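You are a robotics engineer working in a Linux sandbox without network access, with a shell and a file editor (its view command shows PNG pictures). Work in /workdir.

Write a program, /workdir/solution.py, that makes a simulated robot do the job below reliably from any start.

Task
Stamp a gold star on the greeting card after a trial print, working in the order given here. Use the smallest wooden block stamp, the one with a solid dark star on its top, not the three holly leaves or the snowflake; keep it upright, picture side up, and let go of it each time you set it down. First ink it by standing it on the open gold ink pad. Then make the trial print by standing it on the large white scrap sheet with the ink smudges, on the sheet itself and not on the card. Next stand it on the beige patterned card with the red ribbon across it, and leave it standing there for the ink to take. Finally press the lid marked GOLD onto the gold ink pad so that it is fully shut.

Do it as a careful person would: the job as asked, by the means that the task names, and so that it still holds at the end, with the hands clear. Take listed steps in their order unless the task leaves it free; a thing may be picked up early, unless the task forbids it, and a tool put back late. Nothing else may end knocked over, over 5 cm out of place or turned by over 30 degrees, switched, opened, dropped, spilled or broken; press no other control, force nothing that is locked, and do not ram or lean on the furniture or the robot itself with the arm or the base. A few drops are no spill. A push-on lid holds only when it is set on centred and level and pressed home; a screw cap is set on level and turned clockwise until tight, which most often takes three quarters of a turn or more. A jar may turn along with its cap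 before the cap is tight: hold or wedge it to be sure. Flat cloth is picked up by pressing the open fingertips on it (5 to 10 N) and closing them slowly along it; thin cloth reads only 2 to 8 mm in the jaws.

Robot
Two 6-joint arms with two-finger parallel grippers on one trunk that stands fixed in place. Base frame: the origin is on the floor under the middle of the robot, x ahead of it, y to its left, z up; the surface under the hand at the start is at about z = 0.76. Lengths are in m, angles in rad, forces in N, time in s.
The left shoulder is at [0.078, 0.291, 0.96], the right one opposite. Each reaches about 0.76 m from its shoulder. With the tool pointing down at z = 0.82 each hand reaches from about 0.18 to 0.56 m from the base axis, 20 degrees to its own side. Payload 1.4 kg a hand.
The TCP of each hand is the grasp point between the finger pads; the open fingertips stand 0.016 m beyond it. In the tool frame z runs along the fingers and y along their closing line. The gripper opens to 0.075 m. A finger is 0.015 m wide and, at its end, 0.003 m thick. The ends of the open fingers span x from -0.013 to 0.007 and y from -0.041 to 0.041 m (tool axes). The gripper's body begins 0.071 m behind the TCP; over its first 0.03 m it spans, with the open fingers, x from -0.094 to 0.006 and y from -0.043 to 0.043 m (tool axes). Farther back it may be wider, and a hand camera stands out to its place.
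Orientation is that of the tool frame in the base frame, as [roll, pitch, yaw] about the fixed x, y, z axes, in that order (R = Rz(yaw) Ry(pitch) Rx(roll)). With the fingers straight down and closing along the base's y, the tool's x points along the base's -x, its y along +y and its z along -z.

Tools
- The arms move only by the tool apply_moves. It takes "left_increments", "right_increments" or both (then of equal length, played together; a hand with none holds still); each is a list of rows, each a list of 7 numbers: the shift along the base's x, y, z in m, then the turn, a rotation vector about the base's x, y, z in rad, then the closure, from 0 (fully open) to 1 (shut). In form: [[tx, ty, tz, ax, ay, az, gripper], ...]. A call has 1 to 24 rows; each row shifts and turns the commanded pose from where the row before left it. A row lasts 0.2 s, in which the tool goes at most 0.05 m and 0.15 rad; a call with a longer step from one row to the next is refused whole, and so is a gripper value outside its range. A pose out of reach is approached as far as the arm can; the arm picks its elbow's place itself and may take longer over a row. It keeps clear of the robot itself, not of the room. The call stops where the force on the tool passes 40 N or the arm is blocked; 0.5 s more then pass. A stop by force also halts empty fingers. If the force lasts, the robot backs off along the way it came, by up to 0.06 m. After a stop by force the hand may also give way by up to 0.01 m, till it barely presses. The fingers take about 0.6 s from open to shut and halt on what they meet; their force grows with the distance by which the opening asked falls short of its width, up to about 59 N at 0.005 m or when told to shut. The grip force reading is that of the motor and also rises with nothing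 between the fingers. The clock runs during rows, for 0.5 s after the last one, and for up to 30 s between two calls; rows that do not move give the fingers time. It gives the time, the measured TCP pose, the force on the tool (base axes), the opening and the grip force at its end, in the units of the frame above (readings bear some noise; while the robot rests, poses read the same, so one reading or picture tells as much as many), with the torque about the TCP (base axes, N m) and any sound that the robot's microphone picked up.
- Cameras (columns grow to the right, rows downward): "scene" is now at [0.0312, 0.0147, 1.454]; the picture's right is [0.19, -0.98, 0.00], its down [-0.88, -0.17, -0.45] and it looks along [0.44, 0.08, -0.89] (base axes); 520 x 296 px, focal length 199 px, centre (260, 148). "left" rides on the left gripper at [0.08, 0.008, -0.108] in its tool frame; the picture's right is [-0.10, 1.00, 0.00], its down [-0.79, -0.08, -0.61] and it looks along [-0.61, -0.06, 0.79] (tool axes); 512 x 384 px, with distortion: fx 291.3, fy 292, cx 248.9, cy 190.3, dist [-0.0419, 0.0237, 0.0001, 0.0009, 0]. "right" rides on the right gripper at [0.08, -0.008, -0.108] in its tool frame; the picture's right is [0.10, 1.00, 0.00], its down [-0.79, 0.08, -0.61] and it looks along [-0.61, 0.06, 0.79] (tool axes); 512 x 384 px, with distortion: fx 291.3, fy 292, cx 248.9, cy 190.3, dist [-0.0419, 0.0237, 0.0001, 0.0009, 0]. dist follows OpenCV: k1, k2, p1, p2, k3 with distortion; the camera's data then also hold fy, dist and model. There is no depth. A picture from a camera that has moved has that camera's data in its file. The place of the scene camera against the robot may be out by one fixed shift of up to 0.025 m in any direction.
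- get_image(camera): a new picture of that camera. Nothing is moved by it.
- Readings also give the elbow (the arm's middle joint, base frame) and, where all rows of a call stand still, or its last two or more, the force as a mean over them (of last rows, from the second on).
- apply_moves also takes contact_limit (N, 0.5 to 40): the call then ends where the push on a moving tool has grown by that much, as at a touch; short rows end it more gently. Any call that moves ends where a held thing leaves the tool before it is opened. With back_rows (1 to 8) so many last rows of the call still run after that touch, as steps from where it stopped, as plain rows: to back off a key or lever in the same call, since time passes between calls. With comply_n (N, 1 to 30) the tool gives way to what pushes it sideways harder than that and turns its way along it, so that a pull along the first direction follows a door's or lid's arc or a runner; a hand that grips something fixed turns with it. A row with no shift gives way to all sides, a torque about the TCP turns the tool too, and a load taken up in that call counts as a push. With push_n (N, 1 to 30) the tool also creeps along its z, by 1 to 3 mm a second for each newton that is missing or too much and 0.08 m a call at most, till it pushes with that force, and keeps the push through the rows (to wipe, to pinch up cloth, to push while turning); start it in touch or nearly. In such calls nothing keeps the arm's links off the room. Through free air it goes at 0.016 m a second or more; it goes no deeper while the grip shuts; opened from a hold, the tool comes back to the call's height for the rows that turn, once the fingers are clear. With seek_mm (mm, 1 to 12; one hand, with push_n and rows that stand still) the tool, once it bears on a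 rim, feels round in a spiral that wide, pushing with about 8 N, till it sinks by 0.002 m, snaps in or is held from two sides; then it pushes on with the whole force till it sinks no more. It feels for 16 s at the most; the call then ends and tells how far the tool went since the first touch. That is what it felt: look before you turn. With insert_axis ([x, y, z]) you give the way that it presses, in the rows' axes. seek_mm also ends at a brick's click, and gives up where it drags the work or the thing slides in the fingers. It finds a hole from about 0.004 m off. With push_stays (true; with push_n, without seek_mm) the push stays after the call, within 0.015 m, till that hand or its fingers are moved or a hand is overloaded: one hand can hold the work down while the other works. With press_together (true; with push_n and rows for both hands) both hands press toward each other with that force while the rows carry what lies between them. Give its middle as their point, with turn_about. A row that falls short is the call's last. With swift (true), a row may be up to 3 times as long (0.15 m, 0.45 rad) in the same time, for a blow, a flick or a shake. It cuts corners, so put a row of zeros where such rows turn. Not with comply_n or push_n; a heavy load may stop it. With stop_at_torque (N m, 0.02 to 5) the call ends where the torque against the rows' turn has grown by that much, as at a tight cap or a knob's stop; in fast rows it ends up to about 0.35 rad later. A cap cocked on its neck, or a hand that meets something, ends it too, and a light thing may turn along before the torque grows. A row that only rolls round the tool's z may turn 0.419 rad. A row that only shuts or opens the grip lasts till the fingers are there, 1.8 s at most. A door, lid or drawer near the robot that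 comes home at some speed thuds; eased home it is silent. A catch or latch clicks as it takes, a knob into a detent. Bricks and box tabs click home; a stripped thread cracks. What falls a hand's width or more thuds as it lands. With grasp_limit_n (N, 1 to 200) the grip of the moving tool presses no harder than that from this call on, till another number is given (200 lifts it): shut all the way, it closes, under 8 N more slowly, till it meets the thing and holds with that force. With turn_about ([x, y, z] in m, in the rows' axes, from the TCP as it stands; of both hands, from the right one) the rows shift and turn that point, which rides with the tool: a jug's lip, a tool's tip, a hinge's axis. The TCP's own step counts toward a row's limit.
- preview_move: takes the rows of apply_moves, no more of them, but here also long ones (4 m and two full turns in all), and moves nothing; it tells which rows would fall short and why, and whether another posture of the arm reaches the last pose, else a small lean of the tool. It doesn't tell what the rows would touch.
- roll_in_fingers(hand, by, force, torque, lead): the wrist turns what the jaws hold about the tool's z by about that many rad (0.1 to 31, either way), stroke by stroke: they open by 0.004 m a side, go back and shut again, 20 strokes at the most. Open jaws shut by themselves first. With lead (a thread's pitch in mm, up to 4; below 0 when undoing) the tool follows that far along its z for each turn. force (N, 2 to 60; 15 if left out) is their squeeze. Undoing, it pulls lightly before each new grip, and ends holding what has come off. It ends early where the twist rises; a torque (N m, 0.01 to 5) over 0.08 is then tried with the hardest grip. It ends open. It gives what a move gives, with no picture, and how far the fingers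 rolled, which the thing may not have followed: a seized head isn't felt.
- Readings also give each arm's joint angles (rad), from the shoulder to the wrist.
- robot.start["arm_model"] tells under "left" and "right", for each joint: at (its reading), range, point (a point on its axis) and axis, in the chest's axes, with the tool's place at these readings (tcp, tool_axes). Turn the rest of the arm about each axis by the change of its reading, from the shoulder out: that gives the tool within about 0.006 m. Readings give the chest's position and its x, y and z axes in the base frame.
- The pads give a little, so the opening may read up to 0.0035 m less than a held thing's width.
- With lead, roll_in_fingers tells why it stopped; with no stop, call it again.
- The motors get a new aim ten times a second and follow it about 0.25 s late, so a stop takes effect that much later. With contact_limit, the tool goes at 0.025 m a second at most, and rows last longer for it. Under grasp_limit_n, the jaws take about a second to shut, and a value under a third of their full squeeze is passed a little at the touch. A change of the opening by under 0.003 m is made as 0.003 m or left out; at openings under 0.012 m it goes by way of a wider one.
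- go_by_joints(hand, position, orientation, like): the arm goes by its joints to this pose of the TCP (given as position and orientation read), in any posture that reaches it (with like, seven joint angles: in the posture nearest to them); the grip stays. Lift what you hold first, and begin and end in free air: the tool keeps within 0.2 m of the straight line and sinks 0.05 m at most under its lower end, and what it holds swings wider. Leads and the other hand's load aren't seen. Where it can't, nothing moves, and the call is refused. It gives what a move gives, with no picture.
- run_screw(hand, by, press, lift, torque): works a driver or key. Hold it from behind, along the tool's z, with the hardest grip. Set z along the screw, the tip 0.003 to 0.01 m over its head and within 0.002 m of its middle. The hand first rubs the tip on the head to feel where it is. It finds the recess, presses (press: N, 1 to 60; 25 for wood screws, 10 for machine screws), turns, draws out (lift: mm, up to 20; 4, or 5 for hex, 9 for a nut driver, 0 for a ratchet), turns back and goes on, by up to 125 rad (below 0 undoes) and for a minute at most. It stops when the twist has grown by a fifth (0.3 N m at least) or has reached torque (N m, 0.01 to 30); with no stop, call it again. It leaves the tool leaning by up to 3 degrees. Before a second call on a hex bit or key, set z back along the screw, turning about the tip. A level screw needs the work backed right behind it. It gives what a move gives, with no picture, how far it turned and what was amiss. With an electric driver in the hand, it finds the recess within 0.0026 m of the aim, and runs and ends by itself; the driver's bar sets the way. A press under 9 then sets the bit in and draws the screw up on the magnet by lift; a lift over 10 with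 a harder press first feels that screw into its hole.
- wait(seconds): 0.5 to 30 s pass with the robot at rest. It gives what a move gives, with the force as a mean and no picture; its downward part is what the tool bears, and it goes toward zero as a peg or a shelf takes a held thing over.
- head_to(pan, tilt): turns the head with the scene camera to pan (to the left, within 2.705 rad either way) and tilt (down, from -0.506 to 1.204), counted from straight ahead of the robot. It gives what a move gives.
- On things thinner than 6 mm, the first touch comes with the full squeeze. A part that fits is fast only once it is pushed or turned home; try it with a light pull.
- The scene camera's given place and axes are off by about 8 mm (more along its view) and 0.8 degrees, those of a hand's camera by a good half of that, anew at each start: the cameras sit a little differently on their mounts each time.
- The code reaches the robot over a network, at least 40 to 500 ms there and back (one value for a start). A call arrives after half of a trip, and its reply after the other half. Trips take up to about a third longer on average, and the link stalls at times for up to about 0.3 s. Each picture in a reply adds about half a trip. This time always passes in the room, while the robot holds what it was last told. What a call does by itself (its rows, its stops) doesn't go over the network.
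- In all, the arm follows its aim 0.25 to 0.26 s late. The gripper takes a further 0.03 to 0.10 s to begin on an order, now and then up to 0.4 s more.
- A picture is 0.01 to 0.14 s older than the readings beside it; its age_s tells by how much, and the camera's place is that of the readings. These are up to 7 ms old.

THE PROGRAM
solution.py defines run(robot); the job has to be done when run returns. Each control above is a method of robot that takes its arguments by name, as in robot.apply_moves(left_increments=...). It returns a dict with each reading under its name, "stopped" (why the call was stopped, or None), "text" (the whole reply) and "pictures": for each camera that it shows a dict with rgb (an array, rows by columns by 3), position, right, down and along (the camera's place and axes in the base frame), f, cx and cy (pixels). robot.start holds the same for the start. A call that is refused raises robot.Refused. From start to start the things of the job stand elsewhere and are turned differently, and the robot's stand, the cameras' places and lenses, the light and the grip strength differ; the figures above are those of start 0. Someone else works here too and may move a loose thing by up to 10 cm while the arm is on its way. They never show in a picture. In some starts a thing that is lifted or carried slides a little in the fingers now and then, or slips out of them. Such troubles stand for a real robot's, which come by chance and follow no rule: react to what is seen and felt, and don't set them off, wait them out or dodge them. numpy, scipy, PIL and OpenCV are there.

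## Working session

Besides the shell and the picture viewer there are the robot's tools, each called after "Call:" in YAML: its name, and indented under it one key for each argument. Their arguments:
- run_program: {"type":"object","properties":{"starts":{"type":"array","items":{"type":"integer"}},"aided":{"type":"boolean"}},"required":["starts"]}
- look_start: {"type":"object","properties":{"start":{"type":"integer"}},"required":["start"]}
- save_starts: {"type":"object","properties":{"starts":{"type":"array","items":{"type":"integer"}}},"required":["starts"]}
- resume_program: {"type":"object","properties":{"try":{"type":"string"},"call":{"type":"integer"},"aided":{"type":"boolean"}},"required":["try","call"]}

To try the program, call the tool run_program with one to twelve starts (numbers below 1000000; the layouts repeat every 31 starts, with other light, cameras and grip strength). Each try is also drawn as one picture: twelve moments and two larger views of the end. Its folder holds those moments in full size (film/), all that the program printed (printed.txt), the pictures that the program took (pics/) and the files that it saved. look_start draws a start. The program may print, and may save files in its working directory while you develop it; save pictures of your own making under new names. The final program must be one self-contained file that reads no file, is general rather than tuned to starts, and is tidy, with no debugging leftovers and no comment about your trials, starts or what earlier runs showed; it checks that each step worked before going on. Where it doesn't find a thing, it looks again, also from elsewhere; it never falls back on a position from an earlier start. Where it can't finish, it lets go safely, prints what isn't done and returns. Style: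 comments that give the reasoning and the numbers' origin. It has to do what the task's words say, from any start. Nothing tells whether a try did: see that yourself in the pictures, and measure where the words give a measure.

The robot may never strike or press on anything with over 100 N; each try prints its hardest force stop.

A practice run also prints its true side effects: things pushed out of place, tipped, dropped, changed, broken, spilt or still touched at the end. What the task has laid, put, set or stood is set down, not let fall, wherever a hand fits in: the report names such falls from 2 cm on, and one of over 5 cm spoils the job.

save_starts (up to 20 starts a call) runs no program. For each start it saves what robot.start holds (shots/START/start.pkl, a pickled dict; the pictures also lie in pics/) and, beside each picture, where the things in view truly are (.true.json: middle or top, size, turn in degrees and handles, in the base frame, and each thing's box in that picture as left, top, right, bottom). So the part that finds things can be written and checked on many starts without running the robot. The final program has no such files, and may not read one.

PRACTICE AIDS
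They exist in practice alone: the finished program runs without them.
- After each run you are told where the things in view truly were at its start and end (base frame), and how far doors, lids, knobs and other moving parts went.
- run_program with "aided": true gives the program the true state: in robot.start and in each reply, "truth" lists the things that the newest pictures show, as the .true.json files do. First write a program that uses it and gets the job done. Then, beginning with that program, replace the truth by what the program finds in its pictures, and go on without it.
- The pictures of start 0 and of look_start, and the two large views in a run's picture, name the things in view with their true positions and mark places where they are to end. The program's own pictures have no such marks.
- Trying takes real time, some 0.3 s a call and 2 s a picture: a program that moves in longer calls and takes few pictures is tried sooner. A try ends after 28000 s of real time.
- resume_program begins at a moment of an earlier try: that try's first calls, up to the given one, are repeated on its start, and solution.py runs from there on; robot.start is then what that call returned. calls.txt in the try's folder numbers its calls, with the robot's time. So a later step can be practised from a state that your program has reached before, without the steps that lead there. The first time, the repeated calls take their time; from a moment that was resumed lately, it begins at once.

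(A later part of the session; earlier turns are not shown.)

```bash
cd /workdir && ls dev runs && wc -l dev/p*.py
```

```text
dev:
build.sh
dbg.py
fingers.pkl
kin.py
layouts.pkl
lg.sh
mont.py
p1_old.py
p1_vision.py
p2_arm.py
p3_job.py
pp.py
res.py
rp.py
set1.pkl
t_col.py
t_hold.py
t_hold2.py
t_lag.py
t_letter.py
t_lip.py
t_mount.py
t_pad.py
t_pad2.py
t_pad3.py
t_pad4.py
t_reach.py
t_rp.py
t_star.py
t_star2.py
t_things.py
t_wall.py
util.py
v0.py
x1.py
x2.py

runs:
003_start3
004_start3
005_start0
005_start1
005_start15
005_start19
005_start2
005_start4
005_start5
005_start8
006_start15
007_start15
008_start0
009_start0
010_start0
011_start0
012_start0
012_start1
012_start2
013_start0
014_start0
015_start0
015_start2
015_start3
016_start0
016_start4
017_start0
017_start1
017_start2
017_start6
018_start1
018_start2
018_start3
018_start4
019_start1
019_start15
019_start2
019_start21
019_start6
019_start8
020_start8
  453 dev/p1_old.py
  563 dev/p1_vision.py
  251 dev/p2_arm.py
  481 dev/p3_job.py
    9 dev/pp.py
 1757 total
```

```bash
cd /workdir && cat dev/p3_job.py
```

```text
# ---------------------------------------------------------------- the job

CARRY = 0.038      # height of a carried thing's foot: 14 mm over the other stamps, and no higher
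LEANS = (0.0, 0.15, 0.3, 0.42, 0.52, -0.15, -0.3)
ATTEMPTS = 6


class Grip(NamedTuple):
    hand: Hand
    heading: float
    lean: float
    forward: float  # of the thing's middle from the fingertips

    def on(self, thing, pose):
        """The tool's pose on the thing in this pose: square to it, nearest to the heading."""
        heading = self.heading + wrap(yaw_of(pose) - self.heading, thing.grip_period)
        # A fingertip's end is 11 mm wide, so leaning takes one corner lower.
        height = thing.grip_height + 0.0055 * abs(np.sin(self.lean))
        tips = apply(pose, [0, 0, height]) - self.forward * toward(heading)
        return stance(tips, heading, self.lean)

    def peek(self, thing):
        """The shift that lets the camera see 2 cm of the sponge past a held lid, which else hides
        the pad. A leaning camera sees under the lid and needs less."""
        return shift(*toward(self.heading) * (0.022 - 0.035 * self.lean) * isinstance(thing, Lid))

    def resembles(self, other):
        return abs(wrap(self.heading - other.heading, np.pi)) < 0.5 and self.forward == other.forward


class Job:
    def __init__(self, robot):
        self.robot = robot
        self.hands = self.right, self.left = Hand(robot, "right"), Hand(robot, "left")
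        self.hand = self.right  # the one at work; the other is parked
        self.stamp, self.pad, self.lid, self.card, self.blank = Stamp(), Pad(), Lid(), Card(), Blank()
        self.on_table = [self.lid, self.pad, self.card]  # these can gauge a hand
        self.failed = []    # grips that didn't get hold of the thing
        self.homes = {}     # where each thing last stood well, to put it back
        self.presses = 0    # tries to shut the lid since it was laid on

    # ------------------------------------------------------------ looking

    def ground(self, place):
        """Height of what a stamp at this place stands on."""
        return TABLE_Z + max([0.0] + [thing.height for thing in self.on_table if thing.covers(place)])

    def look(self, *wanted):
        """Take a picture and bring all that it shows up to date; wanted things that aren't where
        they were are searched for in it. True if all of these were found."""
        hand = self.hand
        view = hand.view()
        if hand.load:
            self.check_load(view)
            view = view.without(inv(hand.mount) @ hand.hold, hand.load.corners())
        beside = view
        if self.stamp.pose is not None and hand.load is not self.stamp:
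            beside = view.without(inv(hand.camera) @ self.stamp.pose, self.stamp.corners())
        # The nearest thing gauges the hand best, and the rest are then fitted with that gauge.
        flat = sorted((self.lid, self.pad, self.card),
                      key=lambda thing: 1.0 if thing.pose is None else apart(thing.pose, hand.pose))
        found = []
        for thing in flat + [self.stamp]:
            if thing is not hand.load and self.sight(view if thing is self.stamp else beside, thing,
                                                     thing in wanted, may_gauge=not found):
                found.append(thing)
        if self.blank in wanted and self.sight_blank(beside):
            found.append(self.blank)
        return all(thing in found for thing in wanted)

    def sight(self, view, thing, search, may_gauge):
        hand = self.hand
        guesses = []
        if thing.pose is not None and thing.share_in(view, inv(hand.camera) @ thing.pose) > (0.08 if search else 0.6):
            guesses = [thing.pose]
        if search:
            guesses = itertools.chain(guesses, thing.guesses(view, hand.camera, TABLE_Z))
        for guess in guesses:
            if thing is self.stamp:
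                prior = hand.expecting(self.ground(guess[:3, 3]), 0.008, 0.002)
            elif thing in self.on_table:
                prior = hand.expecting(TABLE_Z)
            else:
                prior = hand.expecting(guess[2, 3], 0.1, 0.01)
            pose = thing.fit(view, inv(hand.camera) @ guess, prior, expected=search and guess is thing.pose)
            # From farther than 0.45 m a pixel is too coarse to tell the things apart.
            if pose is None or np.linalg.norm(pose[:3, 3]) > 0.45:
                continue
            if may_gauge and thing in self.on_table and thing.share_in(view, pose) > 0.6:
                hand.gauge(pose)
            thing.pose = hand.camera @ pose
            return True
        return False

    def sight_blank(self, view):
        """Choose the place for the trial print that both arms reach best; on the way there, keep
        to it while it is still good."""
        hand, blank, others = self.hand, self.blank, (self.lid, self.pad, self.card)
        if hand.load:
            points, room, shown = blank.survey(view, hand.camera, blank.pose[:3, 3], others)
            cost = np.linalg.norm(points - blank.pose[:3, 3], axis=2)
            good = (room > 0.034) & (shown > 0.25) & (cost < 0.025)  # the stamp's corners reach 23 mm
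        if not hand.load or not good.any():
            points, room, shown = blank.survey(view, hand.camera, self.card.pose[:3, 3], others)
            cost = np.max([np.linalg.norm(points - each.arm.points[0], axis=2) for each in self.hands], 0)
            good = (room > 0.044) & (shown > 0.9)
        if good.any():
            blank.pose = frame(place=points[good][np.argmin(cost[good])])
        return good.any()

    def check_load(self, view):
        """See how the thing sits in the fingers: it can slide down and swing between the pads,
        but not twist."""
        hand = self.hand

        def prior(pose):
            hold = hand.mount @ pose
            return np.r_[(hand.pose @ (hold - hand.hold))[:3, 3] / [*[hand.load.grip_doubt] * 2, 0.005],
                         turn_of(hold[:3, :3] @ hand.hold[:3, :3].T) / [0.02, 0.06, 0.02]]

        if not hand.holds():
            raise Trouble(f"{hand.load.name} isn't in the fingers")
        pose = hand.load.fit(view, inv(hand.mount) @ hand.hold, prior, expected=True)
        if pose is not None:
            hand.hold = hand.mount @ pose
        hand.load.pose = hand.pose @ hand.hold

    def travel(self, hand, target):
        """Bring an empty hand to a pose over the table, the other one out of its way."""
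        if hand is not self.hand:
            self.hand.park()
        self.hand, hand.parked = hand, False
        hand.rise(0.06)
        hand.glide(target)

    def vantages(self, hand, thing):
        """Where to look from: over the thing's last place, then all over the table with both hands."""
        if thing is self.blank:  # the sheet lies under the card; look at its near part first
            back = toward(hand.arm.bearing(self.card.pose))
            for distance in (0.18, 0.08):
                yield hand, hand.over(self.card.pose[:3, 3] - distance * back, 0.18)
        elif thing.pose is not None:
            for height, swing in ((0.11, 0.0), (0.18, 0.0), (0.15, 0.9), (0.15, -0.9)):
                yield hand, hand.over(thing.pose[:3, 3], height, swing)
        for swing in (0.0, 0.8):
            for x, y in ((0.34, -0.12), (0.46, -0.14), (0.36, 0.08), (0.48, 0.0), (0.32, -0.25), (0.46, -0.25)):
                yield self.right, self.right.over(np.array([x, y, TABLE_Z]), 0.19, swing)
            for x, y in ((0.34, 0.18), (0.46, 0.16), (0.36, -0.04), (0.48, 0.04)):
                yield self.left, self.left.over(np.array([x, y, TABLE_Z]), 0.19, -swing)

    def find(self, thing, hand):
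        if thing is self.blank and self.card.pose is None:
            self.find(self.card, hand)
        for hand, pose in self.vantages(hand, thing):
            if pose is not None:
                self.travel(hand, pose)
                unknown = [other for other in (*self.on_table, self.stamp) if other.pose is None]
                if unknown:
                    self.look(*unknown)
                if self.look(thing):
                    return
        raise Defeat(f"{thing.name} was not found")

    # ------------------------------------------------------------ carrying

    def seat(self, thing, place, yaw):
        """The thing's pose when set down; only the lid has to be square to its place."""
        if thing is self.lid and place is self.pad:
            yaw += wrap(yaw_of(place.pose) - yaw, np.pi)
            return upright(apply(place.pose, [0, 0, place.ledge]), yaw)
        return upright(apply(place.pose, [0, 0, place.height]), yaw)

    def crowding(self, thing, pose):
        """How far the open fingertips in this pose are from having 6 mm of room, from 0 to 1."""
        tips = np.array([[x, y * (thing.grip_opening / 2 + 0.002), 0.016] for x in (-0.01, 0.006) for y in (-1, 1)])
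        others = [other for other in (self.lid, self.pad, self.stamp)
                  if other is not thing and not other.covers(thing.pose[:3, 3])]
        return np.mean([any(other.covers(apply(pose, tips), margin).any() for other in others)
                        for margin in (0.0, 0.002, 0.004, 0.006)])

    def plan(self, thing, place):
        """The grip that takes the thing and sets it on its place with most ease, at both ends."""
        def merit(grip, pose):
            arm, tool = grip.hand.arm, grip.on(thing, pose)
            ease = min(arm.ease(tool), arm.ease(grip.peek(thing) @ raised(tool, 0.045)))
            return ease - 0.1 * abs(wrap(grip.heading - arm.bearing(tool))) if ease > 0.1 else -np.inf

        plans = []
        for hand, lean, forward in itertools.product(self.hands, LEANS, thing.grip_places):
            takings = [Grip(hand, heading, lean, forward)
                       for heading in yaw_of(thing.pose) + np.arange(0, 6.2, thing.grip_period)]
            taking_merit, taking = max(((merit(grip, thing.pose) - 2 * self.crowding(thing, grip.on(thing, thing.pose))
                                         - sum(map(grip.resembles, self.failed)), grip) for grip in takings),
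                                       key=lambda pair: pair[0])
            if taking_merit == -np.inf:
                continue
            for swing in (-1.5, 0.0, 1.5):
                seat = self.seat(thing, place, hand.arm.bearing(place.pose) + swing)
                setting = taking._replace(heading=yaw_of(seat))
                cost = 0.5 * abs(lean) + 10 * abs(forward) + 0.1 * (hand is not self.hand)
                plans.append((taking_merit + merit(setting, seat) - cost, taking, setting))
        best = max(plans, key=lambda plan: plan[0], default=[-np.inf])
        if best[0] == -np.inf:
            raise Trouble(f"no hand reaches both {thing.name} and {place.name}")
        return best[1:]

    def close_in(self, thing, aim, height, tolerance, watch=True):
        """Glide to `height` over the tool pose that `aim` gives, looking at the thing after each
        move, until it is that near: the joints' friction leaves each move a millimetre or two off."""
        hand, held_up = self.hand, 0
        for slack in np.linspace(1, 2.2, 11):
            target = raised(aim(), height)
            if hand.arm.ease(hand.corrected(target, -1)) < 0.05:
                raise Trouble(f"{thing.name} is out of reach for this grip")
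            hand.glide(target, 0.012)
            if watch and not self.look(thing):
                raise OutOfSight(f"{thing.name} is no longer where it was")
            target = raised(aim(), height)
            off = apply(target, TIPS) - apply(hand.pose, TIPS)
            twist = np.linalg.norm(between(hand.pose, target)[3:])
            if max(np.hypot(*off[:2]) / tolerance, abs(off[2]) / (0.002 + height / 6),
                   twist / (0.015 + 5 * tolerance)) < slack:
                return
            if np.hypot(*off[:2]) > 0.015 and tolerance < 0.005:
                raise OutOfSight(f"{thing.name} has been moved")
            held_up = held_up + 1 if off[2] < -0.006 else 0
            if held_up == 3:
                raise Trouble(f"something is in the way at {thing.name}")
        raise Trouble(f"the hand didn't settle at {thing.name}")

    def approach(self, thing, grip):
        """Bring the open fingers to just over the thing."""
        self.travel(grip.hand, raised(grip.on(thing, thing.pose), 0.06))
        grip.hand.open(thing.grip_opening)
        for height, tolerance in ((0.05, 0.008), (0.022, 0.002)):
            self.close_in(thing, lambda: grip.on(thing, thing.pose), height, tolerance)

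    def take(self, thing, grip):
        hand = grip.hand

        def aim():
            return grip.on(thing, thing.pose)

        self.approach(thing, grip)
        self.failed.append(grip)  # till it has proved good
        self.close_in(thing, aim, 0.0, 0.003, watch=False)  # from so low its top is seen too flat
        if not (thing is self.lid and self.lid_is_raised()):
            self.homes[thing] = thing.pose
        hand.shut(25)
        # The pads centre the thing and turn it square; along them it stays where it stood.
        hand.load, hand.hold = thing, inv(aim()) @ thing.pose
        hand.hold[[0, 2], 3] = (inv(hand.pose) @ thing.pose)[[0, 2], 3]
        self.look()
        self.failed.clear()
        self.lift()

    def lift(self):
        hand = self.hand
        hand.rise(CARRY + apply(hand.pose, TIPS)[2] - (hand.pose @ hand.hold)[2, 3])

    def set_down(self, pose):
        """Lower the load, make sure by a light push that it bears, and let go."""
        hand = self.hand
        hand.glide(pose @ inv(hand.hold), 0.004)
        hand.press(3)
        hand.load.pose = hand.pose @ hand.hold
        hand.open(hand.load.grip_opening)
        hand.rise(0.08)

    def bring(self, place, grip):
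        """Carry the load to just over its place, and give the pose in which it is to stand there."""
        hand = self.hand
        thing = hand.load
        yaw = grip.heading + yaw_of(hand.pose @ hand.hold) - heading_of(hand.pose)

        def aim():
            return grip.peek(thing) @ self.seat(thing, place, yaw) @ inv(hand.hold)

        for _ in range(3):
            try:
                self.close_in(place, aim, TABLE_Z + CARRY - self.seat(thing, place, yaw)[2, 3], 0.008)
                # So low, the stamp's shadow would pass for something lying on the sheet.
                self.close_in(place, aim, thing.hover, 0.004, watch=place is not self.blank)
                return self.seat(thing, place, yaw)
            except OutOfSight:
                self.lift()
                self.look_round(place)
        raise Trouble(f"{place.name} keeps out of sight")

    def look_round(self, place):
        """Seek a place that has been moved by up to 10 cm, keeping the load low."""
        hand, middle = self.hand, self.hand.pose
        for ahead, aside in ((0, 0), (-0.06, 0), (-0.11, 0), (-0.04, 0.07), (-0.04, -0.07), (0.06, 0)):
            pose = shift(*turn(UP * heading_of(middle)) @ [ahead, aside, 0]) @ middle
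            if hand.arm.ease(pose) > 0.1:
                hand.glide(pose, 0.012)
                if self.look(place):
                    return
        raise Trouble(f"{place.name} is no longer where it was")

    def fetch(self, thing, place):
        """Look closely at both with the hand that will do it and take the thing. Gives the grip
        as it is to be at the place."""
        hand = self.hand
        for _ in range(3):
            if not (place is self.pad and self.lid_is_raised()):
                self.find(place, hand)
            self.find(thing, hand)
            taking, setting = self.plan(thing, place)
            hand = taking.hand
            if hand is self.hand:
                break
        self.take(thing, taking)
        return setting

    def recover(self):
        """Get the hand empty and up: what it still holds goes back to where it stood."""
        hand = self.hand
        if hand.load and hand.holds():
            home = self.homes[hand.load]
            self.lift()
            hand.glide(raised(home, TABLE_Z + CARRY - home[2, 3]) @ inv(hand.hold), 0.012)
            self.set_down(home)
        elif hand.closure == 1.0:
            hand.open(max(hand.opening + 0.008, 0.02))
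        hand.rise(0.08)

    # ------------------------------------------------------------ the stamp

    def stamp_is_on(self, place):
        """Look whether the stamp stands on its place, star up and clear of the place's edges."""
        if not self.look(self.stamp):
            self.find(self.stamp, self.hand)
        if place is not self.blank and not self.look(place):
            self.find(place, self.hand)
        return bool(place.covers(self.stamp.pose[:3, 3], -0.02)) and tilt_of(self.stamp.pose) < 0.1

    def stand_stamp(self, place):
        grip = self.fetch(self.stamp, place)
        self.set_down(self.bring(place, grip))
        self.robot.wait(seconds=2)  # for the ink
        if not self.stamp_is_on(place):
            raise Trouble(f"the stamp doesn't stand on {place.name}")

    def keep_stamp_on_card(self):
        self.find(self.card, self.hand)
        if not self.stamp_is_on(self.card):
            self.stand_stamp(self.card)

    # ------------------------------------------------------------ the lid

    def lid_is_raised(self):
        """Whether it was last seen off the table, which means on the pad or partly so."""
        return self.lid not in self.on_table and self.lid.pose[2, 3] > TABLE_Z + 0.005

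    def under_lid(self):
        """The pad's pose as the lid on it gives it; unpressed, the lid's rim lies 9 to 10 mm high."""
        return upright(self.lid.pose[:3, 3] - 0.0095 * UP, yaw_of(self.lid.pose))

    def lay_lid(self):
        """Lay the lid on the pad's lip. The last stretch is blind, as the lid hides the pad."""
        grip = self.fetch(self.lid, self.pad)
        hand = self.hand
        self.on_table = [self.pad, self.card]
        seat = self.bring(self.pad, grip)
        for height in (self.lid.hover, 0.012, 0.009, 0.005):  # the lip stands 5 mm over the seat
            hand.glide(raised(seat, height) @ inv(hand.hold), 0.004)
        self.lid.pose = hand.pose @ hand.hold
        hand.open(FULL_OPENING)
        self.presses = 0
        return grip

    def ease_lid_in(self, grip):
        """The lid has under 1 mm of play on the lip, less than the arm can aim. But lid and base
        are equally wide, so a pinch round both squares them. A lid that is still off lengthwise
        then hangs down at the end that juts out; slid uphill, it meets the lip and falls in."""
        hand, lid = self.hand, self.lid
        # Crosswise, too, the base juts out under the high side, so the fingers keep to that side.
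        aside = toward(grip.heading + np.pi / 2)
        aside = shift(*aside * np.clip(-0.04 * lid.pose[:3, 2] @ aside, -0.0012, 0.0012))
        self.close_in(lid, lambda: aside @ grip.on(lid, self.under_lid()), 0.0, 0.003)
        hand.shut(10)
        hand.open(FULL_OPENING)
        self.close_in(lid, lambda: grip.on(lid, raised(self.under_lid(), 0.0105)), 0.0, 0.003)
        ahead = toward(grip.heading)
        uphill = -np.sign(lid.pose[:3, 2] @ ahead) * ahead
        hand.shut(10)
        hand.glide(shift(*(0.005 * uphill - 0.002 * UP)) @ hand.pose, 0.002)
        hand.open(FULL_OPENING)
        hand.rise(0.06)

    def press_lid(self):
        """Press its middle with the shut fingertips, as upright as the reach allows."""
        hand, lid = self.hand, self.lid
        if not self.look(lid):
            raise OutOfSight(f"{lid.name} is no longer where it was")
        bearing = hand.arm.bearing(lid.pose)

        def aim():
            return stance(apply(lid.pose, [0, 0, lid.height]), bearing, lean)

        for lean in np.arange(0, 0.7, 0.05):
            if min(hand.arm.ease(hand.corrected(raised(aim(), up), -1)) for up in (0.0, 0.04)) > 0.45:
                break
        hand.shut(25)
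        self.close_in(lid, aim, 0.04, 0.008)
        self.close_in(lid, aim, 0.012, 0.003)
        hand.glide(aim(), 0.004)
        for force in (16, 26):  # push fits take 6 to 30 N
            if not hand.heard_snap:
                hand.press(force)
        hand.rise(0.07)

    def lid_lies_square(self):
        """Whether easing can get it in. On the lip it tilts by up to 3 degrees and with one wall
        on the sponge by 4 to 7; wholly on the sponge it lies 15 mm high."""
        return self.lid_is_raised() and self.lid.pose[2, 3] < TABLE_Z + 0.014 and tilt_of(self.lid.pose) < 0.12

    def shut_pad(self):
        if any(hand.heard_snap for hand in self.hands):
            return
        self.find(self.lid, self.hand)
        if self.lid_lies_square() and self.presses < 2:
            self.pad.pose = self.under_lid()
            grip = self.plan(self.lid, self.pad)[0]
            self.approach(self.lid, grip)
        else:
            grip = self.lay_lid()
            if not (self.look(self.lid) and self.lid_lies_square()):
                raise Trouble(f"{self.lid.name} doesn't lie square on the pad")
        self.presses += 1
        self.ease_lid_in(grip)
        self.press_lid()
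        if not self.hand.heard_snap:
            raise Trouble(f"{self.lid.name} didn't snap home")

    # ------------------------------------------------------------ the whole

    def prepare(self):
        for hand in self.hands:
            first = View(self.robot.start["pictures"][hand.side])
            hand.park()
            mount = find_mount([first, hand.view()], hand.mount)
            hand.mount = hand.mount if mount is None else mount

    def withdraw(self):
        for hand in self.hands:
            hand.park()
            hand.open(FULL_OPENING)

    def attempt(self, step, *arguments):
        for _ in range(ATTEMPTS):
            try:
                self.recover()
                return step(*arguments)
            except Trouble as trouble:
                print(f"Beginning again: {trouble}.")
        raise Defeat("it went wrong too often")


def run(robot):
    job = Job(robot)
    steps = [("ready the hands", job.prepare),
             ("ink the stamp", job.stand_stamp, job.pad),
             ("make the trial print", job.stand_stamp, job.blank),
             ("stamp the card", job.stand_stamp, job.card),
             ("shut the ink pad", job.shut_pad),
             ("see that the stamp is still on the card", job.keep_stamp_on_card)]
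    try:
        while steps:
            job.attempt(*steps[0][1:])
            steps.pop(0)
        print("Done: the stamp stands on the card and the ink pad is shut.")
    except Defeat as defeat:
        print(f"Giving up, as {defeat}. Not done: {', '.join(step[0] for step in steps)}.")
    try:
        job.attempt(job.withdraw)
    except Defeat:
        print("The hands could not be withdrawn.")
```

```bash
cd /workdir && cat dev/p2_arm.py
```

```text
# ---------------------------------------------------------------- the arms

TIPS = np.array([0.002, 0.0, 0.016])  # middle between the fingertips' ends, in the tool frame
# The joints are springs with friction. Both sets of figures come from how far the joints trail
# their aims: under a known load (N m per rad), and while they turn freely (rad).
STIFFNESS = np.array([80, 80, 80, 10, 10, 10])
FRICTION = np.array([0.003, 0.011, 0.008, 0.005, 0.006, 0.006])
STRAIGHT_ELBOW = 0.24  # the elbow's reading where the arm model is stretched out


class Trouble(Exception):
    """A step didn't go as it should; it is begun anew from a fresh look."""


class OutOfSight(Trouble):
    """A thing isn't where the last look had it."""


class Defeat(Exception):
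    """The job can't be finished."""


def stance(tips, heading, lean):
    """The tool's pose with its fingertips at this place. The camera looks along `heading`, and
    `lean` tips the fingers from straight down toward it, which adds to the reach."""
    return frame(turn(UP * heading) @ turn([0, -lean, 0]) @ np.diag([-1, 1, -1]), tips) @ shift(*-TIPS)


def heading_of(pose):
    return np.arctan2(-pose[0, 1], pose[1, 1])


def tilt_of(pose):
    return np.arccos(np.clip(pose[2, 2], -1, 1))


def between(a, b):
    """The shift and the turn, in the base's axes, that lead from one pose to another."""
    return np.r_[(b - a)[:3, 3], turn_of(b[:3, :3] @ a[:3, :3].T)]


def moved(pose, by):
    return frame(turn(by[3:]) @ pose[:3, :3], pose[:3, 3] + by[:3])


def raised(pose, by):
    return shift(0, 0, by) @ pose


def joint_step(jacobian, way):
    return np.linalg.solve(jacobian.T @ jacobian + 1e-5 * np.eye(6), jacobian.T @ way)


class Arm:
    """Kinematics from the robot's own arm model, to tell beforehand what is in easy reach."""

    def __init__(self, model, chest):
        self.joints = [i for i, (low, high) in enumerate(model["range"]) if high > low]
        self.at, self.range, self.points, self.axes = (
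            np.array(model[key])[self.joints] for key in ("at", "range", "point", "axis"))
        self.points += chest
        self.tool = frame(Rotation.from_matrix(np.transpose(model["tool_axes"])).as_matrix(),
                          np.add(model["tcp"], chest))
        self.range[2, 0] = STRAIGHT_ELBOW  # it is not to bend the other way

    def forward(self, angles):
        """The tool's pose and its Jacobian."""
        pose, points, axes = np.eye(4), [], []
        for point, axis, angle in zip(self.points, self.axes, angles - self.at):
            points.append(apply(pose, point))
            axes.append(pose[:3, :3] @ axis)
            pose = pose @ frame(turn(axis * angle), point) @ shift(*-point)
        pose = pose @ self.tool
        return pose, np.hstack([np.cross(axes, pose[:3, 3] - points), axes]).T

    def bearing(self, pose):
        """Direction from the shoulder to a pose."""
        x, y, _ = pose[:3, 3] - self.points[0]
        return np.arctan2(y, x)

    def solve(self, pose):
        """Joint angles for a pose with the fingers about down, or None."""
        bearing = self.bearing(pose)
        angles = np.array([bearing, 0.7, 1.4, 1.1, np.pi / 2, wrap(bearing - heading_of(pose))])
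        for _ in range(25):
            here, jacobian = self.forward(angles)
            off = between(here, pose)
            if np.linalg.norm(off) < 2e-4:
                return angles
            step = joint_step(jacobian, off)
            angles = np.clip(angles + step * min(1, 0.5 / np.abs(step).max()), *self.range.T)
        return None

    def ease(self, pose):
        """1 where all joints are well off their ends, 0 at an end, -1 out of reach. A nearly
        straight elbow moves the tool poorly, so it needs more margin than the others."""
        angles = self.solve(pose)
        if angles is None:
            return -1.0
        margins = np.abs(angles[:, None] - self.range).min(1) / [0.15, 0.15, 0.8, 0.1, 0.15, 0.3]
        return min(1.0, margins.min())


class Hand:
    """One arm with its gripper and camera. `pose` is the tool's read pose, corrected by the tilt
    and height that the camera last measured over the table."""

    def __init__(self, robot, side):
        self.robot, self.side = robot, side
        self.arm = Arm(robot.start["arm_model"][side], robot.start["chest position"])
        self.closure = 0.0
        self.sag = np.zeros(3)  # a turn in axes that swing with the arm, as the joints' errors do
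        self.drop = 0.0
        self.gauged = self.parked = self.heard_snap = False
        self.load = self.hold = None  # the thing in the fingers and its pose in the tool frame
        self.note(robot.start)
        self.aim = self.read          # the commanded pose
        picture = robot.start["pictures"][side]
        axes = Rotation.from_matrix(np.c_[picture["right"], picture["down"], picture["along"]])
        self.mount = inv(self.read) @ frame(axes.as_matrix(), picture["position"])

    def note(self, reply):
        matrix = Rotation.from_euler("xyz", reply[self.side + "_orientation"]).as_matrix()
        self.read = frame(matrix, reply[self.side + "_position"])
        self.angles = np.array(reply[self.side + "_joint angles"])[self.arm.joints]
        self.opening = reply[self.side + "_width"]
        self.heard_snap |= "snap" in reply.get("text", "")

    def corrected(self, pose, sign=1):
        sag = turn(UP * self.arm.bearing(pose)) @ self.sag
        return frame(turn(sign * sag) @ pose[:3, :3], pose[:3, 3] - sign * self.drop * UP)

    @property
    def pose(self):
        return self.corrected(self.read)

    @property
    def camera(self):
        return self.pose @ self.mount

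    def view(self):
        picture = self.robot.get_image(camera=self.side)["pictures"][self.side]
        return View(picture).without_fingers(self.mount, self.opening)

    def gauge(self, pose):
        """Correct tilt and height by a thing that lies on the table (its pose in the camera's frame)."""
        off = np.cross((self.camera @ pose)[:3, 2], UP)
        self.sag = self.sag + turn(UP * -self.arm.bearing(self.read)) @ off
        self.drop += (self.camera @ pose)[2, 3] - TABLE_Z
        self.gauged |= np.linalg.norm(pose[:3, 3]) < 0.27  # from farther off it may be degrees out

    def expecting(self, foot, tilt_doubt=0.015, height_doubt=0.004):
        """A prior for fits: the thing stands upright with its foot at this height. Between two
        looks the gauge goes off by under a degree; the raw readings are off by up to six."""
        if not self.gauged:
            tilt_doubt, height_doubt = max(tilt_doubt, 0.07), 0.015
        up, over = self.camera[2, :3], self.camera[2, 3] - foot
        return lambda pose: np.r_[(pose[:3, 2] - up) / tilt_doubt, (over + up @ pose[:3, 3]) / height_doubt]

    def play(self, aims, **options):
        """Lead the commanded pose through these poses, within the limits on rows and calls."""
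        rows = []
        for before, after in zip([self.aim, *aims], aims):
            way = between(before, after)
            parts = 1 + int(max(np.linalg.norm(way[:3]) / 0.048, np.linalg.norm(way[3:]) / 0.145))
            rows += [[*map(float, way / parts), self.closure]] * parts
        for first in range(0, len(rows), 24):
            try:
                reply = self.robot.apply_moves(**{self.side + "_increments": rows[first:first + 24]}, **options)
            except self.robot.Refused as refusal:
                raise Trouble(f"a move was refused: {refusal}")
            self.note(reply)
            if reply["stopped"] or "out of reach" in reply["text"]:
                self.aim = self.read
                raise Trouble(f"the {self.side} arm fell short: {reply['stopped'] or 'out of reach'}")
        self.aim = aims[-1]

    def open(self, opening):
        self.load = None
        self.closure = max(0.0, 1 - opening / FULL_OPENING)
        self.play([self.aim] * 2)

    def shut(self, force):
        self.closure = 1.0
        self.play([self.aim] * 3, grasp_limit_n=force)

    def holds(self):
        """Whether the fingers stand at the load's width; the pads give by up to 3.5 mm."""
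        return abs(self.opening + 0.001 - 2 * self.load.half[1]) < 0.004

    def press(self, force):
        """Push straight down with the fingertips, then ease off. Each joint is aimed as far past
        its place as its share of the load will bend it, so the tips neither slide nor lean."""
        pose, jacobian = self.arm.forward(self.angles)
        bend = force * jacobian.T @ np.r_[-UP, np.cross(pose[:3, :3] @ TIPS, -UP)] / STIFFNESS
        aims = [moved(self.read, between(pose, self.arm.forward(self.angles + bend * share)[0]))
                for share in np.linspace(0, 1, 2 + int(force / 2))]
        self.play(aims + aims[-1:] * 2)
        self.play(aims[::-1])

    def path(self, goal, pace):
        """Poses from the read one straight to the goal, easing in and out. The heading goes round
        the way that the wrist allows: never through 'toward the shoulder'."""
        bearing, start = self.arm.bearing, self.read
        swing = np.diff([bearing(p) + wrap(heading_of(p) - bearing(p)) for p in (start, goal)])[0]
        rest = turn_of(turn(UP * -swing) @ goal[:3, :3] @ start[:3, :3].T)
        way = goal[:3, 3] - start[:3, 3]
        count = int(max(np.linalg.norm(way) / pace, (abs(swing) + np.linalg.norm(rest)) / 0.08)) + 2
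        return [frame(turn(UP * swing * share) @ turn(rest * share) @ start[:3, :3], start[:3, 3] + way * share)
                for share in (1 - np.cos(np.linspace(0, np.pi, count + 1))) / 2]

    def glide(self, target, pace=0.025):
        """Move straight to a pose, `pace` a row. Each joint that has to turn is aimed ahead by what
        its friction takes; without that, a joint that reverses leaves the tool a centimetre off."""
        poses = self.path(self.corrected(target, -1), pace)
        angles, aims = self.angles, []
        for before, pose in zip(poses, poses[1:]):
            jacobian = self.arm.forward(angles)[1]
            step = joint_step(jacobian, between(before, pose))
            angles = np.clip(angles + step, *self.arm.range.T)
            aims.append(moved(pose, jacobian @ (FRICTION * np.clip(step * len(poses) / 0.006, -1, 1))))
        self.play(aims)
        # A steady sag is learnt bit by bit, so that leaning on something can't wind the aim up.
        limit = np.repeat([0.004, 0.02], 3)
        self.aim = moved(self.aim, -0.3 * np.clip(between(self.read, poses[-1]), -limit, limit))

    def rise(self, height):
        """Lift straight up till the fingertips are at least this high over the table."""
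        for _ in range(3):
            short = TABLE_Z + height - apply(self.pose, TIPS)[2]
            if short < 0.005:
                return
            self.glide(raised(self.pose, short), 0.012)

    def park(self):
        """Up and back before the shoulder, clear of the table's things and of the other arm."""
        if not self.parked:
            self.rise(0.08 if self.gauged else 0.21)
            self.glide(stance(self.arm.points[0] * [1, 1, 0] + [0.2, 0, TABLE_Z + 0.21], 0, 0))
            self.parked = True

    def over(self, place, height, swing=0.0):
        """A pose in reach from which the camera has this place in the clear part of its picture."""
        bearing = self.arm.bearing(frame(place=place))
        for back, lean in itertools.product(np.arange(0, 0.3, 0.02), (0.0, 0.2, 0.35)):
            pose = stance([*(place - back * toward(bearing))[:2], TABLE_Z + height], bearing + swing, lean)
            if self.arm.ease(pose) > 0.5:
                return pose
        return None
```

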